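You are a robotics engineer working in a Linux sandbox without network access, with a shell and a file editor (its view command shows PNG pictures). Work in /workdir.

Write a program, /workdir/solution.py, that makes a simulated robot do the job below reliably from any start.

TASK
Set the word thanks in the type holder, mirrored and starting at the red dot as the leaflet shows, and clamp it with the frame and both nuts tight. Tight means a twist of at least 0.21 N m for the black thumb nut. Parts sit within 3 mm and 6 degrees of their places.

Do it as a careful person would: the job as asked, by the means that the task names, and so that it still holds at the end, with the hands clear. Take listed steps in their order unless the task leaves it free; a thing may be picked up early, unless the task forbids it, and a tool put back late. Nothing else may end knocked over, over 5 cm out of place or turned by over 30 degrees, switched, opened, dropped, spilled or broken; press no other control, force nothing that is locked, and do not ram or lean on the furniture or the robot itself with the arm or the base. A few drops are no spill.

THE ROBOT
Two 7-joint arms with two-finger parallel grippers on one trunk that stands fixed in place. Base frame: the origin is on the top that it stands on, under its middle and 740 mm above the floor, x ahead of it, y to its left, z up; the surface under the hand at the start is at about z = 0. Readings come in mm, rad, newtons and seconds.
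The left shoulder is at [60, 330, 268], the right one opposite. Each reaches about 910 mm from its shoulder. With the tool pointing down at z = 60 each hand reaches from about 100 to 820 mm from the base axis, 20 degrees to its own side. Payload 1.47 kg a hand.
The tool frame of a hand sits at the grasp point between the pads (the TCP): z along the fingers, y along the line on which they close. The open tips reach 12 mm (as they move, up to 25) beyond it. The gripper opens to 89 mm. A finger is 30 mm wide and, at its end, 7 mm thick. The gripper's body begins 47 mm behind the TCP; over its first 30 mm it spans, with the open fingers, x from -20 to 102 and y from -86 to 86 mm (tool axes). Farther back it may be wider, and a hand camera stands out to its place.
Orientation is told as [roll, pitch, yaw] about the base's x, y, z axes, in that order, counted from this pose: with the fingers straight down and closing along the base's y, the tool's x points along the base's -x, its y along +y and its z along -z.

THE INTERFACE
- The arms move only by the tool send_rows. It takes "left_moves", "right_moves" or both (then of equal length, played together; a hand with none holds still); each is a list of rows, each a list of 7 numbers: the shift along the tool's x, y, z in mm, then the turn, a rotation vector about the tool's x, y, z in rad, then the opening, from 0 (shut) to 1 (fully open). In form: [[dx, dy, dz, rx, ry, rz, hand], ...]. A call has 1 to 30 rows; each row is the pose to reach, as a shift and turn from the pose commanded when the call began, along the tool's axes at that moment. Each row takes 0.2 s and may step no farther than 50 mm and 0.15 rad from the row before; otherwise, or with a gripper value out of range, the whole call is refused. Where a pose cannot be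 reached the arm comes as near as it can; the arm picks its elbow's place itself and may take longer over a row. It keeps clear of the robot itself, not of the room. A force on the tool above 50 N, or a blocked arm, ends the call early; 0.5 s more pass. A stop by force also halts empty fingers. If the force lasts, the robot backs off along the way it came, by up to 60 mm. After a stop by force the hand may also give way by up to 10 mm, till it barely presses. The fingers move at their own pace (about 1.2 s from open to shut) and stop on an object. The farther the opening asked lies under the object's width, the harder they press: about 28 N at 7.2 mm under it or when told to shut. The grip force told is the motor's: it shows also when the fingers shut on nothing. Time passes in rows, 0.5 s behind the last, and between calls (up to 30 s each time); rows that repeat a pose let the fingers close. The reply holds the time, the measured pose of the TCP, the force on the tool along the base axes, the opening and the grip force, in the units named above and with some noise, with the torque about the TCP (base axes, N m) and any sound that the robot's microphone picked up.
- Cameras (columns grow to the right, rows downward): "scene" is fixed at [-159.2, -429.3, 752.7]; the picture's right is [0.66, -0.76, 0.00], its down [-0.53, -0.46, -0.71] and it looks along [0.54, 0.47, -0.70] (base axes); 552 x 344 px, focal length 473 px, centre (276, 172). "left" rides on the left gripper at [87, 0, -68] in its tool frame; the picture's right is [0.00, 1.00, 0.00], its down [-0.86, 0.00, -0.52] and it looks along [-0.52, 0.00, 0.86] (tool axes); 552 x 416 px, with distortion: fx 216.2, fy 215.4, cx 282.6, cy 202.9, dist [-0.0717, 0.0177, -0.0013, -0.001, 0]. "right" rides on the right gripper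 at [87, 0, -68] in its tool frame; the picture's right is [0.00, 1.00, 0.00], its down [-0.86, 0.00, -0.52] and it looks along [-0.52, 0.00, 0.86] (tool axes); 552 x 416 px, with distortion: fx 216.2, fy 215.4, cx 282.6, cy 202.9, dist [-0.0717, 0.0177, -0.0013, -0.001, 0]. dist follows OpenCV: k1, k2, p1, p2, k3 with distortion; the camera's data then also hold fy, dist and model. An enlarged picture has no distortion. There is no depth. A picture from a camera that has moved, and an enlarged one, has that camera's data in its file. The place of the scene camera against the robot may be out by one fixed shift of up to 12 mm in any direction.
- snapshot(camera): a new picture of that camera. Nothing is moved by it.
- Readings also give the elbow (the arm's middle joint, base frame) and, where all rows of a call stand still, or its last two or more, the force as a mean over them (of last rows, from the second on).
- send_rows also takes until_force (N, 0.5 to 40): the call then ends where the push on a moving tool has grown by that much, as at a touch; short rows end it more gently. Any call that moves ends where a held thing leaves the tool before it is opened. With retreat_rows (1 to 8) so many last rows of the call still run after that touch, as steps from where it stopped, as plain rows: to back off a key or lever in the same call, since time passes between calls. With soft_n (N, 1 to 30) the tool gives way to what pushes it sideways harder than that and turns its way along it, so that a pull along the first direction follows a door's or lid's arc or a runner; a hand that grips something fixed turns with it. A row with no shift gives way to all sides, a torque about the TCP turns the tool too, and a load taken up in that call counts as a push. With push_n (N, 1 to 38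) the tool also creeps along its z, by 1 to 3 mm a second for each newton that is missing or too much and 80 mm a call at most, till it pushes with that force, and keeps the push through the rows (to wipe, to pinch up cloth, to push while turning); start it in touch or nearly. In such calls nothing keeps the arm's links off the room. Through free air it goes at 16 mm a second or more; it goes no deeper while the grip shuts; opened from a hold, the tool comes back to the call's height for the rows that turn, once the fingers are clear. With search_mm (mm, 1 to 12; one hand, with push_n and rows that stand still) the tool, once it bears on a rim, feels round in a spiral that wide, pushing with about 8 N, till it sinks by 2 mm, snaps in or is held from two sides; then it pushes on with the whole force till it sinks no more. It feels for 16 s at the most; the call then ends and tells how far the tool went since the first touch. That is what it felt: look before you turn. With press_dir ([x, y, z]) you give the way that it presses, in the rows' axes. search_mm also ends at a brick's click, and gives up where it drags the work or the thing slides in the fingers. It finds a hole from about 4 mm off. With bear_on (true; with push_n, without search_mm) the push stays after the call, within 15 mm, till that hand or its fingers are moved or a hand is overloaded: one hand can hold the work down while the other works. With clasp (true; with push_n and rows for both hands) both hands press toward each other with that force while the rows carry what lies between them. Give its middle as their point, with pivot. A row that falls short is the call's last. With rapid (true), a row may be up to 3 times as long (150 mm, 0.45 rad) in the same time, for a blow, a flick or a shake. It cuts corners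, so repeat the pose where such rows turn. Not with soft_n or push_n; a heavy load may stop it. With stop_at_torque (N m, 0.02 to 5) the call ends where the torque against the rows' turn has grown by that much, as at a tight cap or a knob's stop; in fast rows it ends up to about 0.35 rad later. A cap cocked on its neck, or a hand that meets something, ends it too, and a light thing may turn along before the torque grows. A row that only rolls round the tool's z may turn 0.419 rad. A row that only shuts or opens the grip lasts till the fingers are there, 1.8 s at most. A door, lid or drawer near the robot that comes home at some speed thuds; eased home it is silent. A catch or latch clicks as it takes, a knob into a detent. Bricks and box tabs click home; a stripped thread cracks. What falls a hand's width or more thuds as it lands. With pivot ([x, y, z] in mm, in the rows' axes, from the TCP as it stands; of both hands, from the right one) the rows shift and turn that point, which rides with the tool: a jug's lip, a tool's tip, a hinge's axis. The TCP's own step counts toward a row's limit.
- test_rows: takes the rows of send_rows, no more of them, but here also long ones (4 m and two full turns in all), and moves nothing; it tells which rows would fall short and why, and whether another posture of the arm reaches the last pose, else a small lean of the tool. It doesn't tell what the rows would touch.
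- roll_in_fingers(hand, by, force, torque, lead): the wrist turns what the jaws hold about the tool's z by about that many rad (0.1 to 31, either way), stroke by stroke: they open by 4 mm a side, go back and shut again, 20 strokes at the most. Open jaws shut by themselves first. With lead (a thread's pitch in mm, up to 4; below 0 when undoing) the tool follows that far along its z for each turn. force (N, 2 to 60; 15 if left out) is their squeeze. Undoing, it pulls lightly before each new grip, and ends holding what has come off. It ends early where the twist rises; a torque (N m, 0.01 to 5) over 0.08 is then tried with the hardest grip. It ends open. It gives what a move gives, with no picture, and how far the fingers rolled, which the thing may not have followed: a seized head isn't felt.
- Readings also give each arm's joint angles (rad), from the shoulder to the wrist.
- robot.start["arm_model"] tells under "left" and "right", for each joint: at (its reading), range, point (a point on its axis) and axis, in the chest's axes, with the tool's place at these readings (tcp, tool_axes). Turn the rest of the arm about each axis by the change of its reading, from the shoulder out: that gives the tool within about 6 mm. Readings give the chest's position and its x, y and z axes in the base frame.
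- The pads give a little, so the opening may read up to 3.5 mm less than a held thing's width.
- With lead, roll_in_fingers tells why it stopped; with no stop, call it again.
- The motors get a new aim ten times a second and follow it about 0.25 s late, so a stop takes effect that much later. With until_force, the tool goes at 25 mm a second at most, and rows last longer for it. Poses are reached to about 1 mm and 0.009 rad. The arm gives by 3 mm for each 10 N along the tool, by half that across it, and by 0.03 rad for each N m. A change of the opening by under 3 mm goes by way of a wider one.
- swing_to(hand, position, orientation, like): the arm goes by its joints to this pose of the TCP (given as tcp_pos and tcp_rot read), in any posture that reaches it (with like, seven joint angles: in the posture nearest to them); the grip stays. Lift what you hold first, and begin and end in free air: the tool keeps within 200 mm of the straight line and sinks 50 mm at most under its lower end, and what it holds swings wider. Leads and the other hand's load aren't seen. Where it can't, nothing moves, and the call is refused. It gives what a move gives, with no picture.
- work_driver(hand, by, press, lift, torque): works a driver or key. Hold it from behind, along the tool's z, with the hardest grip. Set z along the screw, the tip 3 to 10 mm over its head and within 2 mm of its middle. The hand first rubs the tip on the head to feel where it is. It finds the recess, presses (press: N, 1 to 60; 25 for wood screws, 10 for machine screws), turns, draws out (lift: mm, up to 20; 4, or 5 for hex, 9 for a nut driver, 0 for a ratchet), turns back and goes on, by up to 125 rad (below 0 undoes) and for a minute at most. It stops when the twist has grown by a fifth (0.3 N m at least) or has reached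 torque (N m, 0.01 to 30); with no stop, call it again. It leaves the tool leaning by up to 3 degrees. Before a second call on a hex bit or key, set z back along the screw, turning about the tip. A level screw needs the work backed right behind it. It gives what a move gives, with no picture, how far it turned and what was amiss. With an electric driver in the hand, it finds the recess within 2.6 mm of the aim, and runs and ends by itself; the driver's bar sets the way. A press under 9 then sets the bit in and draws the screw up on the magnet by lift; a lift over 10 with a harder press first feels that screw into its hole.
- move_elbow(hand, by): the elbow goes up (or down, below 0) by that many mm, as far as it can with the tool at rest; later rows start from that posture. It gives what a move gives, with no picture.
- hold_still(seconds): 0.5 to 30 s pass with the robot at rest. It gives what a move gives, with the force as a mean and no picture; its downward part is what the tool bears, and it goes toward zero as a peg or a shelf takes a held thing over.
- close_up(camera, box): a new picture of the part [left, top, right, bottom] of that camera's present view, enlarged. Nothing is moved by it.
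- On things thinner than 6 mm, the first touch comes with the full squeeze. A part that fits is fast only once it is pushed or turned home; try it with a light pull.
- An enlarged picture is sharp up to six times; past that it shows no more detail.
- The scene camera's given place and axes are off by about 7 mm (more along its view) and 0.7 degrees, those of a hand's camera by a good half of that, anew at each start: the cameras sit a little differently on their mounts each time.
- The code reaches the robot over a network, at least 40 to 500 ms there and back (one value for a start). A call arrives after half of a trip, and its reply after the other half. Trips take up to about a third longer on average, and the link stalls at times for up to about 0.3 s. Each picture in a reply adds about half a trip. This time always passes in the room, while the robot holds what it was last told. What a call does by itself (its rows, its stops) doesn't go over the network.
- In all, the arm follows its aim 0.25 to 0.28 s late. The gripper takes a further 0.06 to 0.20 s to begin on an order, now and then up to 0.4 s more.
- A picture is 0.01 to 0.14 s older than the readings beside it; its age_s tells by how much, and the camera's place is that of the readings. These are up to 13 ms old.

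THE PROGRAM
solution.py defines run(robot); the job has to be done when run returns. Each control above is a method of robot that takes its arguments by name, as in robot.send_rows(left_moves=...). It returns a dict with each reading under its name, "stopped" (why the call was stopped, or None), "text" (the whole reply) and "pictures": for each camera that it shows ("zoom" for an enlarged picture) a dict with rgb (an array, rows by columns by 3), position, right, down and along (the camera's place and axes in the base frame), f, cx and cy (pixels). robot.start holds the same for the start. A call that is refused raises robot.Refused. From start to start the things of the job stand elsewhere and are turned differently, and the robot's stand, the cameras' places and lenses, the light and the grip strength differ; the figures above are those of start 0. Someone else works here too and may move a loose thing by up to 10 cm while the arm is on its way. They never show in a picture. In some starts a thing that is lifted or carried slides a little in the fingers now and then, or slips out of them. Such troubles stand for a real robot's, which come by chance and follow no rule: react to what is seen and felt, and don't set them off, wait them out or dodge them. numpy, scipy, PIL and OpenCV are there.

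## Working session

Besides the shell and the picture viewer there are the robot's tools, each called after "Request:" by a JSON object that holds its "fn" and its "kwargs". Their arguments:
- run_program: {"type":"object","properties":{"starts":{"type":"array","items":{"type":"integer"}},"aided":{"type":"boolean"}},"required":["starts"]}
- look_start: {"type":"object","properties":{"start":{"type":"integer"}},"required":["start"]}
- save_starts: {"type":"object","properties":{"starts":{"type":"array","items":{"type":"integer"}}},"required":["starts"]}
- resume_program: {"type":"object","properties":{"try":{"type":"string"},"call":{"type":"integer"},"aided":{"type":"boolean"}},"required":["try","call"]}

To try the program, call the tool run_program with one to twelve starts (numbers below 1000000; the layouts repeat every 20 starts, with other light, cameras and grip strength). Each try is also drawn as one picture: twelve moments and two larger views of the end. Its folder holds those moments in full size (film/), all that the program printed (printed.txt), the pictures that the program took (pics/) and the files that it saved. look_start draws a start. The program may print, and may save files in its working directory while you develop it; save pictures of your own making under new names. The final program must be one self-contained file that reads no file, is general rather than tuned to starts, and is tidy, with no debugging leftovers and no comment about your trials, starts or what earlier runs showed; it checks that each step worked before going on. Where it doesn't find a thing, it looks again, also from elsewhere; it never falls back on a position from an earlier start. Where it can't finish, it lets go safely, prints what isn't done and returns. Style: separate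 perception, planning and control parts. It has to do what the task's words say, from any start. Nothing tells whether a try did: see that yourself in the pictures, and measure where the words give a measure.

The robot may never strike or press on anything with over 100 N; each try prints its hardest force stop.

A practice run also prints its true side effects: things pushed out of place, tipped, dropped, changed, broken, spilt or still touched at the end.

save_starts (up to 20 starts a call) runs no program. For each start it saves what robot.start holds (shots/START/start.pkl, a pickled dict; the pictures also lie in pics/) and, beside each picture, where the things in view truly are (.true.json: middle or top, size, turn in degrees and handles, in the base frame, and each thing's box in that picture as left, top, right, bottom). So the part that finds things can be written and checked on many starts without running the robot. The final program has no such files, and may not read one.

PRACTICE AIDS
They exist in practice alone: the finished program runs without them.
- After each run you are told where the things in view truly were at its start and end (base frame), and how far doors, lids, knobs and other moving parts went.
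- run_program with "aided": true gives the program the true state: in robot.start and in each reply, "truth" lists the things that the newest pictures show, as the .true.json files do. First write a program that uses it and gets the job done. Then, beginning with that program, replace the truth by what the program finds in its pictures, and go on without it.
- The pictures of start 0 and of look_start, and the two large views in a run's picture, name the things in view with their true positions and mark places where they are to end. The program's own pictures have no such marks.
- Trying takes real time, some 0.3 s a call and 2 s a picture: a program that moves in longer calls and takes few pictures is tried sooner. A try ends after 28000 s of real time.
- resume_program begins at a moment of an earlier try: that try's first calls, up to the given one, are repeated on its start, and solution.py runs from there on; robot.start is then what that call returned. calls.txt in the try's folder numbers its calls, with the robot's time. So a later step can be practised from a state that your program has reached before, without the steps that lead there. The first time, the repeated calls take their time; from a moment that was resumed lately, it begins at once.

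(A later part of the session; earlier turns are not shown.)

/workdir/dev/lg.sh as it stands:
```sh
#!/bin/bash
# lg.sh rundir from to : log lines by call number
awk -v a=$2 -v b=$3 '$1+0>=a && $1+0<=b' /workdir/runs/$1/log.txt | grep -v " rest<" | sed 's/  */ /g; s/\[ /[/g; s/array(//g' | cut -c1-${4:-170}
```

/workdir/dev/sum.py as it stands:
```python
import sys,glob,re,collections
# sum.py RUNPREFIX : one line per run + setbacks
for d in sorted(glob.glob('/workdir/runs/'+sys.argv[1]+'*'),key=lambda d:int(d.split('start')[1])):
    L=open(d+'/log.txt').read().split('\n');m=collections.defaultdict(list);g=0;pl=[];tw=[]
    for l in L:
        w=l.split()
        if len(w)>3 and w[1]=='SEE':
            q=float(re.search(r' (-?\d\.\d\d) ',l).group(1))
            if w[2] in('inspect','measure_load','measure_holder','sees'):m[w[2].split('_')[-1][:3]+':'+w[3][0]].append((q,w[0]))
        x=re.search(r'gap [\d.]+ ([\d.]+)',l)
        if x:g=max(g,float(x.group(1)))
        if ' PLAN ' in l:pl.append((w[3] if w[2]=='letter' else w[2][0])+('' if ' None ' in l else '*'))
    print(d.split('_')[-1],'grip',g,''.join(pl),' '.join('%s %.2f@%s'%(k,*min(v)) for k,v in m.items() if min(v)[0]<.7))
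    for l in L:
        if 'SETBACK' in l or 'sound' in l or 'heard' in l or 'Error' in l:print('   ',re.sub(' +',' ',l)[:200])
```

Request:
{"fn": "run_program", "kwargs": {"starts": [80,81,62,84,88,89,90,96], "aided": true}}

```text
start 80: the program ran to its end; ended at 821 s after 459 calls; force stops 0; side effects: none; picture: runs/036_start80/film.png
truly, at the start (base frame, mm): type holder middle [322.0, 4.0, 30.0], turned -88.0 degrees; letter t type middle [357.0, 155.0, 25.0], turned 7.0 degrees; letter h type middle [266.0, -173.0, 25.0], turned 129.0 degrees; letter a type middle [288.0, 214.0, 25.0], turned 137.0 degrees; letter n type middle [331.0, -203.0, 25.0], turned 18.0 degrees; letter k type middle [422.0, 245.0, 25.0], turned -11.0 degrees; letter s type middle [221.0, 236.0, 25.0], turned -110.0 degrees; blue clamp frame middle [447.0, 8.0, 21.0], turned -88.0 degrees; black thumb nut middle [398.0, -148.0, 15.0], turned 16.0 degrees; black thumb nut middle [408.0, -269.0, 15.0], turned -13.0 degrees; leaflet middle [639.0, -3.0, 133.0], turned -90.0 degrees; type project board middle [362.0, 5.0, 9.0], turned -88.0 degrees
truly, at the end (base frame, mm): type holder middle [322.0, 4.0, 30.0], turned -88.0 degrees; letter t type middle [323.0, -49.0, 37.0], turned -88.0 degrees; letter h type middle [323.0, -28.0, 37.0], turned 92.0 degrees; letter a type middle [323.0, -5.0, 37.0], turned -88.0 degrees; letter n type middle [322.0, 17.0, 37.0], turned 92.0 degrees; letter k type middle [321.0, 37.0, 37.0], turned -88.0 degrees; letter s type middle [320.0, 56.0, 37.0], turned -88.0 degrees; blue clamp frame middle [350.0, 1.0, 26.0], turned -88.0 degrees; black thumb nut middle [398.0, -148.0, 15.0], turned 16.0 degrees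; black thumb nut middle [408.0, -269.0, 15.0], turned -13.0 degrees
Setback: the frame has slipped out of the fingers.
Setback: no hand can reach the frame where it is.
Setback: no hand can reach the frame where it is.
Setback: no hand can reach the frame where it is.
Setback: no hand can reach the frame where it is.
Setback: no hand can reach the frame where it is.
Not done: the frame is not in its place; the nut is not in its place; the nut is not in it

start 81: the program ran to its end; ended at 1434 s after 849 calls; force stops 0; side effects: none; picture: runs/036_start81/film.png
truly, at the start (base frame, mm): type holder middle [286.0, -45.0, 30.0], turned 88.0 degrees; letter t type middle [419.0, 144.0, 25.0], turned -55.0 degrees; letter h type middle [327.0, -211.0, 25.0], turned 117.0 degrees; letter a type middle [282.0, 119.0, 25.0], turned 19.0 degrees; letter n type middle [228.0, -243.0, 25.0], turned 13.0 degrees; letter k type middle [381.0, 363.0, 17.0], turned -121.0 degrees; letter s type middle [231.0, 275.0, 25.0], turned 152.0 degrees; blue clamp frame middle [455.0, -10.0, 21.0], turned -90.0 degrees; black thumb nut middle [379.0, -88.0, 15.0], turned 99.0 degrees; black thumb nut middle [412.0, -230.0, 15.0], turned 166.0 degrees; type project board middle [370.0, -10.0, 9.0], turned -90.0 degrees; leaflet middle [638.0, 77.0, 133.0], turned -92.0 degrees
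truly, at the end (base frame, mm): type holder middle [285.0, -44.0, 30.0], turned 87.0 degrees; letter t type middle [287.0, 9.0, 37.0], turned 87.0 degrees; letter h type middle [287.0, -12.0, 37.0], turned -93.0 degrees; letter a type middle [285.0, -35.0, 37.0], turned 87.0 degrees; letter n type middle [285.0, -57.0, 37.0], turned 87.0 degrees; letter k type middle [283.0, -78.0, 37.0], turned 88.0 degrees; letter s type middle [283.0, -96.0, 37.0], turned 88.0 degrees; blue clamp frame middle [285.0, -43.0, 34.0], turned -93.0 degrees; black thumb nut middle [290.0, 56.0, 44.0], turned 111.0 degrees; black thumb nut middle [281.0, -144.0, 44.0], turned 171.0 degrees
Setback: the letter N has slipped out of the fingers.
Setback: the letter K has slipped out of the fingers.
Setback: the frame has slipped out of the fingers.
Setback: the fingers missed the frame.
Setback: the frame has slipped out of the fingers.
Setback: the nut has slipped out of the fingers.
Setback: the nut has slipped out of the fingers.
The word is set and clamped.

start 62: the program ran to its end; ended at 1131 s after 660 calls; force stops 0; side effects: none; picture: runs/036_start62/film.png
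truly, at the start (base frame, mm): type holder middle [345.0, -24.0, 30.0], turned -95.0 degrees; letter t type middle [409.0, 141.0, 25.0], turned -63.0 degrees; letter h type middle [256.0, -187.0, 25.0], turned 69.0 degrees; letter a type middle [260.0, 213.0, 25.0], turned -149.0 degrees; letter n type middle [233.0, -286.0, 25.0], turned 36.0 degrees; letter k type middle [392.0, 263.0, 25.0], turned 35.0 degrees; letter s type middle [353.0, 327.0, 17.0], turned 153.0 degrees; blue clamp frame middle [455.0, -10.0, 21.0], turned -90.0 degrees; black thumb nut middle [432.0, -195.0, 15.0], turned -155.0 degrees; black thumb nut middle [397.0, -320.0, 11.0], turned -2.0 degrees; leaflet middle [635.0, -10.0, 133.0], turned -90.0 degrees; type project board middle [370.0, -10.0, 9.0], turned -90.0 degrees
truly, at the end (base frame, mm): type holder middle [345.0, -25.0, 30.0], turned -95.0 degrees; letter t type middle [340.0, -78.0, 37.0], turned -95.0 degrees; letter h type middle [342.0, -57.0, 37.0], turned 85.0 degrees; letter a type middle [344.0, -34.0, 37.0], turned -95.0 degrees; letter n type middle [346.0, -12.0, 37.0], turned 85.0 degrees; letter k type middle [347.0, 8.0, 37.0], turned -95.0 degrees; letter s type middle [349.0, 26.0, 37.0], turned -95.0 degrees; blue clamp frame middle [345.0, -26.0, 34.0], turned -94.0 degrees; black thumb nut middle [337.0, -125.0, 44.0], turned 51.0 degrees; black thumb nut middle [353.0, 74.0, 44.0], turned -100.0 degrees
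Setback: the frame has slipped out of the fingers.
Setback: the nut has slipped out of the fingers.
Setback: the nut has slipped out of the fingers.
The word is set and clamped.

start 84: the program ran to its end; ended at 1569 s after 819 calls; force stops 0; side effects: none; picture: runs/036_start84/film.png
truly, at the start (base frame, mm): type holder middle [379.0, -21.0, 30.0], turned 93.0 degrees; letter t type middle [431.0, 133.0, 25.0], turned -53.0 degrees; letter h type middle [243.0, -215.0, 25.0], turned -27.0 degrees; letter a type middle [274.0, 74.0, 25.0], turned -103.0 degrees; letter n type middle [235.0, -275.0, 25.0], turned -114.0 degrees; letter k type middle [395.0, 186.0, 25.0], turned -29.0 degrees; letter s type middle [281.0, 239.0, 25.0], turned -131.0 degrees; blue clamp frame middle [459.0, -14.0, 21.0], turned -90.0 degrees; black thumb nut middle [433.0, -214.0, 15.0], turned 166.0 degrees; black thumb nut middle [416.0, -387.0, 7.0], turned 99.0 degrees; type project board middle [374.0, -14.0, 9.0], turned -90.0 degrees; leaflet middle [641.0, -1.0, 133.0], turned -90.0 degrees
truly, at the end (base frame, mm): type holder middle [379.0, -21.0, 30.0], turned 93.0 degrees; letter t type middle [377.0, 32.0, 37.0], turned 93.0 degrees; letter h type middle [377.0, 11.0, 37.0], turned -87.0 degrees; letter a type middle [379.0, -12.0, 37.0], turned 93.0 degrees; letter n type middle [380.0, -34.0, 37.0], turned 93.0 degrees; letter k type middle [381.0, -54.0, 37.0], turned 93.0 degrees; letter s type middle [382.0, -73.0, 37.0], turned 93.0 degrees; blue clamp frame middle [400.0, -17.0, 41.0], turned -86.0 degrees; black thumb nut middle [433.0, -214.0, 15.0], turned 166.0 degrees; black thumb nut middle [416.0, -387.0, 7.0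], turned 99.0 degrees
Setback: the letter K has slipped out of the fingers.
Setback: the frame has slipped out of the fingers.
Setback: the frame was not found.
Setback: the frame was not found.
Setback: the frame was not found.
Setback: the frame was not found.
Setback: the frame was not found.
Not done: the frame is not in its place; the nut is not in its place; the nut is not in it

start 88: the program ran to its end; ended at 5007 s after 2689 calls; force stops 0; side effects: type nut1 is still touched; picture: runs/036_start88/film.png
truly, at the start (base frame, mm): type holder middle [289.0, 126.0, 30.0], turned 117.0 degrees; letter t type middle [327.0, 288.0, 25.0], turned 19.0 degrees; letter h type middle [281.0, -37.0, 25.0], turned 86.0 degrees; letter a type middle [276.0, 291.0, 25.0], turned 28.0 degrees; letter n type middle [176.0, -251.0, 17.0], turned -105.0 degrees; letter k type middle [403.0, 332.0, 25.0], turned 81.0 degrees; letter s type middle [279.0, 375.0, 25.0], turned -157.0 degrees; blue clamp frame middle [453.0, 105.0, 21.0], turned -89.0 degrees; black thumb nut middle [405.0, -116.0, 15.0], turned 40.0 degrees; black thumb nut middle [337.0, -266.0, 7.0], turned -118.0 degrees; type project board middle [368.0, 104.0, 9.0], turned -89.0 degrees; leaflet middle [640.0, 64.0, 133.0], turned -89.0 degrees
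truly, at the end (base frame, mm): type holder middle [288.0, 128.0, 30.0], turned 117.0 degrees; letter t type middle [264.0, 175.0, 37.0], turned 117.0 degrees; letter h type middle [273.0, 156.0, 37.0], turned 117.0 degrees; letter a type middle [284.0, 135.0, 37.0], turned 117.0 degrees; letter n type middle [294.0, 116.0, 37.0], turned 117.0 degrees; letter k type middle [303.0, 98.0, 37.0], turned 117.0 degrees; letter s type middle [312.0, 81.0, 37.0], turned 117.0 degrees; blue clamp frame middle [287.0, 128.0, 34.0], turned -63.0 degrees; black thumb nut middle [242.0, 217.0, 44.0], turned 84.0 degrees; black thumb nut middle [333.0, 39.0, 44.0], turned 17.0 degrees; type project board middle [368.0, 104.0, 9.0], turned -89.0 degrees; leaflet middle [640.0, 64.0, 133.0], turned -89.0 degrees
Setback: the frame has slipped out of the fingers.
Setback: the nut has slipped out of the fingers.
Setback: the nut is no longer where it was.
Setback: the nut has slipped out of the fingers.
Setback: the nut has not come down tight.
Setback: the nut has not come down tight.
CRASH KeyboardInterrupt('dev time limit')

start 89: the program ran to its end; ended at 1239 s after 740 calls; force stops 0; side effects: none; picture: runs/036_start89/film.png
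truly, at the start (base frame, mm): type holder middle [211.0, -2.0, 27.0], turned -93.0 degrees; letter t type middle [399.0, 126.0, 25.0], turned -73.0 degrees; letter h type middle [363.0, -256.0, 25.0], turned 162.0 degrees; letter a type middle [323.0, 202.0, 25.0], turned -104.0 degrees; letter n type middle [288.0, -289.0, 25.0], turned 170.0 degrees; letter k type middle [388.0, 262.0, 25.0], turned 31.0 degrees; letter s type middle [310.0, 287.0, 25.0], turned -74.0 degrees; blue clamp frame middle [455.0, -10.0, 21.0], turned -90.0 degrees; black thumb nut middle [381.0, -145.0, 15.0], turned -105.0 degrees; black thumb nut middle [422.0, -302.0, 15.0], turned -75.0 degrees; type project board middle [370.0, -10.0, 9.0], turned -90.0 degrees; leaflet middle [635.0, 23.0, 133.0], turned -89.0 degrees
truly, at the end (base frame, mm): type holder middle [207.0, -4.0, 27.0], turned -91.0 degrees; letter t type middle [204.0, -57.0, 34.0], turned -91.0 degrees; letter h type middle [205.0, -36.0, 34.0], turned -91.0 degrees; letter a type middle [205.0, -12.0, 34.0], turned -91.0 degrees; letter n type middle [206.0, 10.0, 34.0], turned -91.0 degrees; letter k type middle [206.0, 30.0, 34.0], turned -91.0 degrees; letter s type middle [207.0, 48.0, 34.0], turned -91.0 degrees; blue clamp frame middle [205.0, -5.0, 31.0], turned 89.0 degrees; black thumb nut middle [203.0, -104.0, 40.0], turned 171.0 degrees; black thumb nut middle [207.0, 96.0, 41.0], turned -40.0 degrees
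Setback: the holder with its red dot was not found.
Setback: the letter T has slipped out of the fingers.
Setback: the frame has slipped out of the fingers.
Setback: the nut has slipped out of the fingers.
Setback: the nut has slipped out of the fingers.
Setback: the nut has slipped out of the fingers.
The word is set and clamped.

start 90: the program ran to its end; ended at 1435 s after 687 calls; force stops 0; side effects: none; picture: runs/036_start90/film.png
truly, at the start (base frame, mm): type holder middle [280.0, 90.0, 30.0], turned -90.0 degrees; letter t type middle [316.0, 335.0, 25.0], turned -166.0 degrees; letter h type middle [205.0, -86.0, 25.0], turned 92.0 degrees; letter a type middle [248.0, 315.0, 25.0], turned 98.0 degrees; letter n type middle [248.0, -178.0, 25.0], turned -4.0 degrees; letter k type middle [386.0, 443.0, 17.0], turned -111.0 degrees; letter s type middle [212.0, 372.0, 25.0], turned -32.0 degrees; blue clamp frame middle [405.0, 90.0, 21.0], turned -90.0 degrees; black thumb nut middle [350.0, -35.0, 15.0], turned -70.0 degrees; black thumb nut middle [373.0, -195.0, 15.0], turned 10.0 degrees; leaflet middle [584.0, 17.0, 133.0], turned -88.0 degrees; type project board middle [320.0, 90.0, 9.0], turned -90.0 degrees
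truly, at the end (base frame, mm): type holder middle [281.0, 89.0, 30.0], turned -90.0 degrees; letter t type middle [280.0, 36.0, 37.0], turned -91.0 degrees; letter h type middle [280.0, 57.0, 37.0], turned -91.0 degrees; letter a type middle [281.0, 80.0, 37.0], turned -91.0 degrees; letter n type middle [281.0, 102.0, 37.0], turned 89.0 degrees; letter k type middle [281.0, 122.0, 37.0], turned -91.0 degrees; letter s type middle [282.0, 141.0, 37.0], turned -91.0 degrees; blue clamp frame middle [281.0, 88.0, 34.0], turned -91.0 degrees; black thumb nut middle [280.0, -11.0, 44.0], turned -68.0 degrees; black thumb nut middle [282.0, 189.0, 44.0], turned 53.0 degrees
Setback: the frame has slipped out of the fingers.
Setback: the nut is no longer where it was.
Setback: the nut has slipped out of the fingers.
Setback: the nut has slipped out of the fingers.
The word is set and clamped.

start 96: the program ran to its end; ended at 1287 s after 677 calls; force stops 0; side effects: none; picture: runs/036_start96/film.png
truly, at the start (base frame, mm): type holder middle [306.0, -122.0, 30.0], turned -57.0 degrees; letter t type middle [400.0, 43.0, 25.0], turned 119.0 degrees; letter h type middle [295.0, -275.0, 25.0], turned 140.0 degrees; letter a type middle [267.0, 26.0, 25.0], turned 63.0 degrees; letter n type middle [239.0, -361.0, 25.0], turned 24.0 degrees; letter k type middle [376.0, 139.0, 25.0], turned 167.0 degrees; letter s type middle [338.0, 124.0, 25.0], turned 16.0 degrees; blue clamp frame middle [455.0, -110.0, 21.0], turned -90.0 degrees; black thumb nut middle [430.0, -267.0, 15.0], turned -139.0 degrees; black thumb nut middle [428.0, -420.0, 11.0], turned 32.0 degrees; type project board middle [370.0, -110.0, 9.0], turned -90.0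 degrees; leaflet middle [635.0, -110.0, 133.0], turned -90.0 degrees
truly, at the end (base frame, mm): type holder middle [308.0, -123.0, 29.0], turned -57.0 degrees; letter t type middle [336.0, -167.0, 37.0], turned -57.0 degrees; letter h type middle [325.0, -150.0, 37.0], turned -57.0 degrees; letter a type middle [313.0, -130.0, 37.0], turned -57.0 degrees; letter n type middle [300.0, -112.0, 37.0], turned 123.0 degrees; letter k type middle [290.0, -95.0, 37.0], turned -57.0 degrees; letter s type middle [280.0, -80.0, 37.0], turned -57.0 degrees; blue clamp frame middle [309.0, -123.0, 34.0], turned -57.0 degrees; black thumb nut middle [362.0, -207.0, 44.0], turned -153.0 degrees; black thumb nut middle [253.0, -39.0, 44.0], turned 148.0 degrees
Setback: the frame has slipped out of the fingers.
Setback: the nut has slipped out of the fingers.
Setback: the nut has slipped out of the fingers.
The word is set and clamped.
```

```bash
cd /workdir; cp -r src bak/src_036; python3 dev/sum.py 036 | cut -c1-150 | grep -v "inject\|has slipped\|no hand can\|frame was not"; grep -n "SETBACK\|TRUTH\|PLAN" runs/036_start88/log.txt | tail -14 | cut -c1-150
```

```text
start62 grip 23.6 THANKSffnnn*nn*n 
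start80 grip 28.5 THANKS*Sf ins:f -0.11@369
start81 grip 23.8 THANN*N*NKKSff*f*f*ffnnnn ins:f 0.43@412
    441 SETBACK the fingers missed the frame
    502 SETBACK the right hand's move ended early (stopped in row 2 (right hand): the held thing left the tool; the commanded pose is now the measured
start84 grip 28.6 THANKKSf ins:f -0.15@442
start88 grip 29.0 THAN*NKSff*fnn*nnnn see:n 0.00@413
    413 SETBACK the nut is no longer where it was
    1462 SETBACK the nut has not come down tight
    2345 SETBACK the nut has not come down tight
start89 grip 28.8 TTHHANKSff*fnnnnnn loa:n 0.66@640
    28 SETBACK the holder with its red dot was not found
start90 grip 28.7 THA*ANKS*Sffnnnnn see:n 0.00@360
    360 SETBACK the nut is no longer where it was
start96 grip 28.8 THANKSffnnn*nn see:n 0.64@512
429:405 PLAN nut [ 410.7 -116.    14.9] right cost 1.02 w 27.1 weak 0.00 tooltilt 0 None cpu 2.9
435:411 TRUTH black thumb nut [442. -70.  15.] yaw 49.0 tilt 0
439:413 SETBACK the nut is no longer where it was
457:428 PLAN nut [441. -66.  15.] right cost 1.09 w 27.1 weak 0.00 tooltilt 0 None cpu 3.6
483:454 TRUTH black thumb nut [243. 216.  50.] yaw 103.0 tilt 0
539:507 TRUTH black thumb nut [243. 215.  45.] yaw -108.0 tilt 0
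565:531 PLAN nut [ 336.7 -151.    14.9] right cost 0.79 w 27.1 weak 0.00 tooltilt 0 None cpu 4.8
579:544 SETBACK inject nut [-157.6   15.9   50.1]
580:545 TRUTH black thumb nut [359. -53.  15.] yaw -110.0 tilt 180
584:547 SETBACK the nut has slipped out of the fingers
600:560 PLAN nut [354.8 -54.4  14.6] right cost 0.85 w 27.1 weak 0.00 tooltilt 0 None cpu 4.3
624:584 TRUTH black thumb nut [334.  37.  44.] yaw -107.0 tilt 180
1506:1462 SETBACK the nut has not come down tight
2388:2345 SETBACK the nut has not come down tight
```

```bash
cd /workdir; dev/lg.sh 036_start88 596 634 170 | grep -v "trim\|follow" | cut -c1-150; cd dev; cat seen.py; python3 seen.py ../runs/036_start88 $(awk '$1+0>=596 && $1+0<=630 && /SEE/ && /nut/ {print $1}' ../runs/036_start88/log.txt | uniq)
```

```text
597 1064 feel<reach_in l [332.7 38.1 68. ] F [-0.2 0.8 -0.7] Tz 0.02 gap 36.7 0.0 
599 1067 set_gap<stroke l [332.8 37.6 68.5] F [-0.3 0.4 0.4] Tz -0.03 gap 27.8 13.7 
600 1070 screw<stroke l [333.1 37.9 68.5] F [-0.4 -0.1 -0.6] Tz -0.03 gap 27.8 13.4 
601 1071 set_gap<stroke l [333.1 37.8 68.4] F [0.6 0.3 -0.1] Tz -0.02 gap 34.4 0.0 
602 1073 move<stroke l [333.1 37.8 68.2] F [0.1 -0.2 -0.5] Tz -0.03 gap 34.4 0.1 
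603 1075 set_gap<stroke l [333.1 37.7 68.2] F [-0.1 -0.3 -0.6] Tz -0.01 gap 27.7 13.7 
604 1077 screw<stroke l [333.2 37.6 68.1] F [0. 0.3 0.5] Tz 0.02 gap 27.7 13.3 
605 1079 set_gap<stroke l [333.2 37.7 68.1] F [-0.3 0.2 -0.4] Tz -0.01 gap 35.1 0.1 
606 1081 move<stroke l [333.1 37.6 68. ] F [0. -0.2 0.2] Tz -0.04 gap 35.1 0.1 
607 1082 set_gap<stroke l [333. 37.5 69. ] F [-0.5 0.2 0.2] Tz 0.0 gap 27.5 13.6 
608 1085 screw<stroke l [333.3 37.5 68.6] F [0.2 -0.1 0.2] Tz 0.01 gap 27.5 12.8 
609 1086 set_gap<stroke l [333.3 37.5 68.5] F [-0.1 -0.2 -0.3] Tz -0.01 gap 34.7 0.0 
610 1088 move<stroke l [333.4 37.4 68.3] F [0.1 -0.6 0.5] Tz -0.01 gap 34.7 0.1 
611 1090 set_gap<stroke l [333.4 37.3 68.4] F [-0.4 -1. -0.2] Tz 0.01 gap 27.5 14.0 
612 1092 screw<stroke l [333.5 37.4 68.4] F [-0.5 -0.8 0.8] Tz 0.01 gap 27.5 13.2 
613 1093 set_gap<stroke l [333.4 37.4 68.3] F [0.6 0.1 -0.4] Tz 0.01 gap 34.8 0.1 
614 1096 move<stroke l [333.3 38.2 68.9] F [-1.4 0.5 0.7] Tz 0.02 gap 34.8 0.1 
615 1098 set_gap<stroke l [333.2 37.4 67.9] F [-0.3 0.6 -0.1] Tz -0.03 gap 27.9 13.9 
616 1100 screw<stroke l [333.2 37.3 67.9] F [-0.5 -0.4 -0.5] Tz 0.02 gap 27.9 13.8 
617 1101 set_gap<stroke l [333.1 37.4 67.8] F [0.3 0.8 -0.7] Tz 0.02 gap 35.0 0.1 
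618 1103 move<stroke l [333.3 37.5 68.4] F [-0.3 0. -0.4] Tz 0.02 gap 35.0 0.0 
619 1104 set_gap<stroke l [333. 37.5 68.2] F [0. -0.2 0.3] Tz 0.02 gap 27.6 13.1 
620 1107 screw<stroke l [332.9 37.3 68.2] F [0.1 -0.2 0.6] Tz -0.01 gap 27.6 13.1 
621 1108 set_gap<stroke l [332.9 37.3 68.1] F [-0.1 0.2 1. ] Tz 0.02 gap 34.9 0.1 
622 1110 move<stroke l [333.1 37.3 67.9] F [0.5 0. 0.8] Tz 0.0 gap 34.9 0.1 
623 1112 set_gap<stroke l [333. 37.3 67.9] F [-0.3 0.3 0.4] Tz 0.01 gap 27.5 13.1 
624 1114 screw<stroke l [332.9 37.3 68. ] F [1. -1. 1.1] Tz 0.0 gap 27.5 13.1 
625 1116 set_gap<stroke l [332.9 37.3 68. ] F [0.4 -0.2 -0.6] Tz -0.06 gap 35.0 0.1 
626 1118 move<stroke l [332.9 37.5 68.5] F [0. 1.3 0.7] Tz -0.03 gap 35.0 0.1 
627 1119 set_gap<stroke l [332.6 37.5 68.2] F [0.2 0.4 -0.9] Tz -0.01 gap 27.6 13.7 
628 1122 screw<stroke l [332.8 37.3 68.2] F [0. -0.4 0.7] Tz -0.04 gap 27.6 13.5 
629 1123 set_gap<stroke l [333. 37.5 68.2] F [-0.7 0.3 -0.3] Tz 0.0 gap 35.0 0.2 
630 1126 move<stroke l [333.4 37.4 67.9] F [-0.2 0.9 0.5] Tz 0.0 gap 35.0 0.0 
631 1127 set_gap<stroke l [333.3 37.4 67.9] F [0. 0.1 0.2] Tz -0.02 gap 27.4 13.3 
632 1129 screw<stroke l [333.4 37.6 68. ] F [0.2 -0.8 1.6] Tz 0.0 gap 27.4 13.5 
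633 1130 set_gap<stroke l [333.4 37.6 67.9] F [-0.7 1.1 0.2] Tz 0.01 gap 34.9 0.1 
634 1133 move<stroke l [332.9 37.4 68.1] F [0.4 0. 1. ] Tz 0.02 gap 34.9 0.1 
import sys,pickle,cv2,numpy as np
# seen.py rundir n... | who
S=pickle.load(open(sys.argv[1]+'/seen.pkl','rb'));a=sys.argv[2:]
ims=[cv2.resize(cv2.imdecode(s['jpg'],1),(480,362),interpolation=cv2.INTER_AREA) for s in S if str(s['n']) in a or s['who'] in a][:12]
c=min(4,len(ims))
while len(ims)%c:ims.append(ims[0]*0)
cv2.imwrite('/workdir/dev/m.png',np.vstack([np.hstack(ims[k:k+c]) for k in range(0,len(ims),c)]))Traceback (most recent call last):
  File "/workdir/dev/seen.py", line 6, in <module>
    while len(ims)%c:ims.append(ims[0]*0)
          ~~~~~~~~^~
ZeroDivisionError: integer modulo by zero
```

View /workdir/dev/m.png

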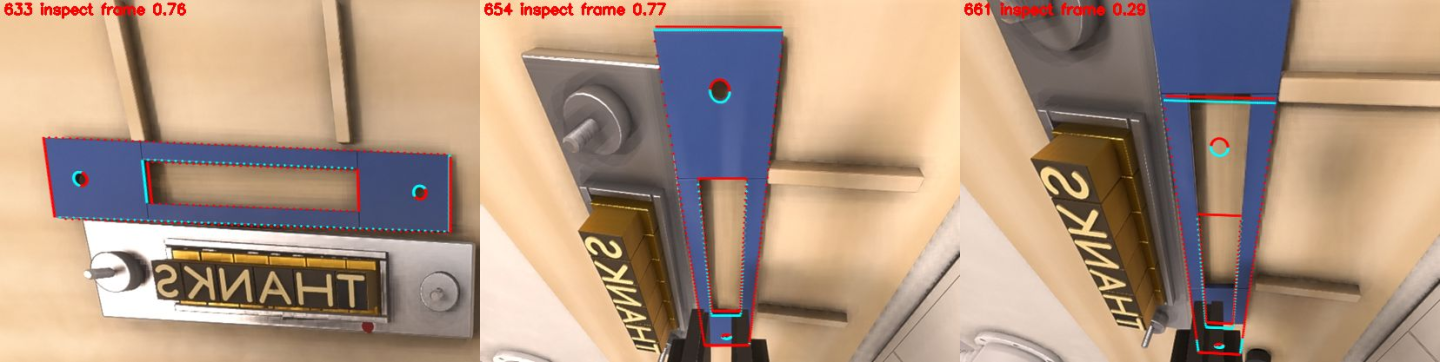

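```bash
cd /workdir; dev/lg.sh 036_start88 556 594 170 | grep -v "trim\|follow" | cut -c1-130; cd dev; python3 seen.py ../runs/036_start88 $(awk '$1+0>=559 && $1+0<=590 && /SEE/ && /nut/ {print $1}' ../runs/036_start88/log.txt | uniq) 535 536
```

```text
556 SEE measure holder 0.85 [2.4 -0.5 -0.2 -0. -0.3 -0. ] tilt 0.3 cpu 0.2 ('err', [-1.3, 0.2, 1. ]))
557 SEE measure holder 0.85 [3.4 2. -0.1 0. -0.5 -0.1] tilt 0.5 cpu 0.2 ('err', [-3.9, -0. , 1. ]))
558 SEE look_in_seat nut 0.16 [-100.9 2.8 29. -0. 0. 0.1] tilt 0.0 cpu 0.1
558 SEE look_in_seat nut 0.15 [-100.3 3.3 32. -0. -0. -10.1] tilt 0.0 cpu 0.1
558 SEE look_in_seat nut 0.13 [-98.9 3.7 35. 0. 0. -27.1] tilt 0.0 cpu 0.1
559 SEE look_in_seat nut 0.09 [-102. -5.2 29. -0. -0. 3.2] tilt 0.0 cpu 0.1
559 SEE look_in_seat nut 0.10 [-94.9 1.2 32. -0. -0. 6.3] tilt 0.0 cpu 0.1
559 SEE look_in_seat nut 0.11 [-97.1 -4. 35. 0. 0. 5.5] tilt 0.0 cpu 0.0
560 SEE find_small_things nut 0.88 [354.8 -54.4 7.6 0. 0. -4.9] tilt 0.0 cpu 0.1 ('err', [-4.2, -1.4, -0.4]))
560 PLAN nut [354.8 -54.4 14.6] right cost 0.85 w 27.1 weak 0.00 tooltilt 0 None cpu 4.3
561 1005 travel<park l [216.9 518.2 219.8] F [-0.5 -0.4 0.6] Tz 0.01 gap 88.9 0.0 [-0. 2.7 0.5] 
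562 1006 set_gap<approach r [300.2 -169.9 299.9] F [0.2 0.3 0. ] Tz 0.03 gap 37.0 0.1 
563 1009 travel<approach r [355.5 -54.2 109.6] F [0. -0.4 0.4] Tz 0.02 gap 37.0 0.2 [0. 2.4 1.4] 
564 1010 move<travel r [355.3 -54.3 106.5] F [-0.5 1.2 0.4] Tz -0.04 gap 37.0 0.0 
566 SEE inspect nut 0.88 [359.1 -53. 7.9 0. -0. -5.3] tilt 0.0 cpu 0.2 ('err', [0.1, 0. , -0.1]))
567 1014 feel<reach_in r [359.1 -53. 64.8] F [0.1 0.3 -0.1] Tz 0.01 gap 37.0 0.1 
569 SEE sees nut 0.90 moved [-1.6 1.3 -4. ]
570 1018 feel<reach_in r [359.4 -52.7 36.8] F [-1.3 -0.4 0.3] Tz 0.0 gap 37.0 0.0 
572 1020 set_gap<pick r [359.3 -52.7 36.8] F [-0.4 -0.1 -1. ] Tz -0.01 gap 26.7 27.9 
573 1022 move<pick r [359.1 -52.9 58.4] F [-0.8 -0.3 -0.6] Tz 0.0 gap 26.7 27.8 
577 SEE measure_load nut 0.77 [-1.7 0. 32.9 -1.9 -0.5 150. ] tilt 1.5 cpu 0.4 ('err', [-1.8, 1.1, -4.5]))
578 SEE measure holder 0.76 [-0.1 -2.3 -0. -0. 0.1 0.3] tilt 0.1 cpu 0.2 ('err', [-1.8, 0.9, 1. ]))
579 1030 move<seat_nut r [332.2 37.3 85.5] F [1. 0.8 -0.9] Tz 0.01 gap 26.7 27.9 
583 1037 feel<seat_nut r [333.6 38. 78.4] F [-0.5 -0.5 0.7] Tz 0.03 gap 26.7 28.0 stopped in row 11 (right hand): touch
584 TRUTH black thumb nut [334. 37. 44.] yaw -107.0 tilt 180
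584 1038 set_gap<release r [333.6 38. 78.3] F [1.3 -0.5 0.6] Tz -0.04 gap 38.5 0.1 
585 1040 move<release r [331.2 39.7 148.4] F [-0.4 -0.3 0.8] Tz 0.0 gap 38.5 0.0 
587 SEE look_in_seat nut 0.65 [-102. -0.7 29. -0. 0. -21.5] tilt 0.0 cpu 0.1 ('err', [-0.3, -0.3, -0.1]))
587 SEE look_in_seat nut 0.55 [-103.6 -1.4 32. -0. 0. -22.1] tilt 0.0 cpu 0.1 ('err', [1.1, -1.4, 2.9]))
587 SEE look_in_seat nut 0.44 [-104.3 -1.5 35. 0. 0. -10.8] tilt 0.0 cpu 0.1 ('err', [1.5, -2. , 5.9]))
588 1048 travel<park r [277.7 -228. 219.9] F [-0.6 -0.4 -0.5] Tz 0.0 gap 38.5 0.1 [0. 2.7 -0. ] 
589 1050 travel<park r [290.6 -413.8 220.1] F [-0.2 -0.1 -0.2] Tz 0.01 gap 38.5 0.0 [-0. 2.7 -1. ] 
590 1052 set_gap<tighten l [217.4 518.3 219.6] F [0.7 0.1 -0.5] Tz -0.01 gap 36.7 0.1 
591 1054 travel<tighten l [299.8 330.3 199.7] F [0.6 -0.8 0.1] Tz -0.01 gap 36.7 0.1 [0. 2.8 0. ] 
592 1056 travel<tighten l [332. 37.6 138.9] F [-0.5 -0.9 0.3] Tz 0.0 gap 36.7 0.0 [0. 2.4 0.4] 
594 SEE measure holder 0.81 [-0.7 -0.6 0. -0. -0.1 -0.1] tilt 0.1 cpu 0.3 ('err', [-1. , 0.5, 1. ]))
```

View /workdir/dev/m.png

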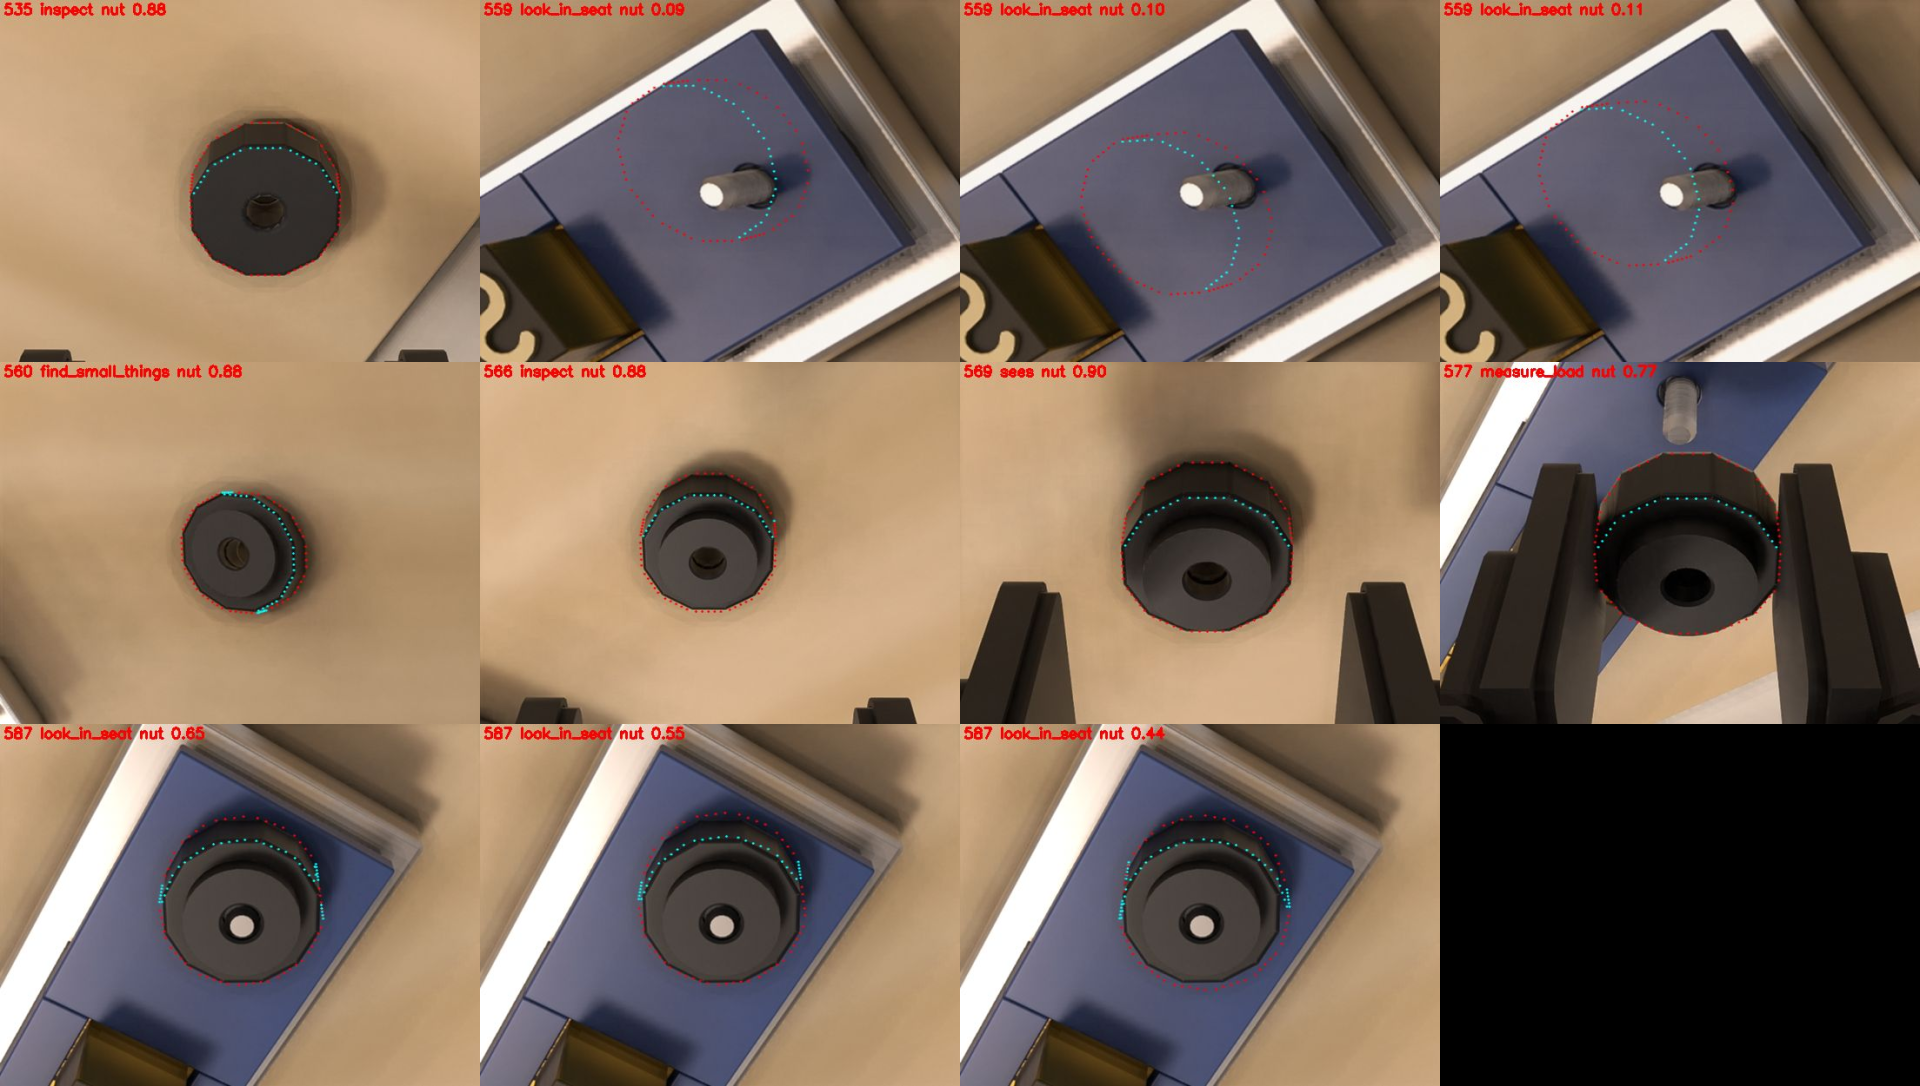

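```bash
cd /workdir; ls; wc -l src/*.py; cat dev/build.sh
```

```text
bak
dev
pics
runs
shots
solution.py
src
start0
   111 src/a_base.py
   335 src/b_shapes.py
   525 src/c_see.py
   102 src/d_arm.py
   399 src/e_plan.py
   166 src/f_hand.py
   477 src/g_job.py
  2115 total
#!/bin/bash
# build.sh [extra dev files]  (no args: final build)
cd /workdir; cat src/*.py "$@" > solution.py; python3 -c "import solution" && wc -l solution.py; rm -rf __pycache__
```

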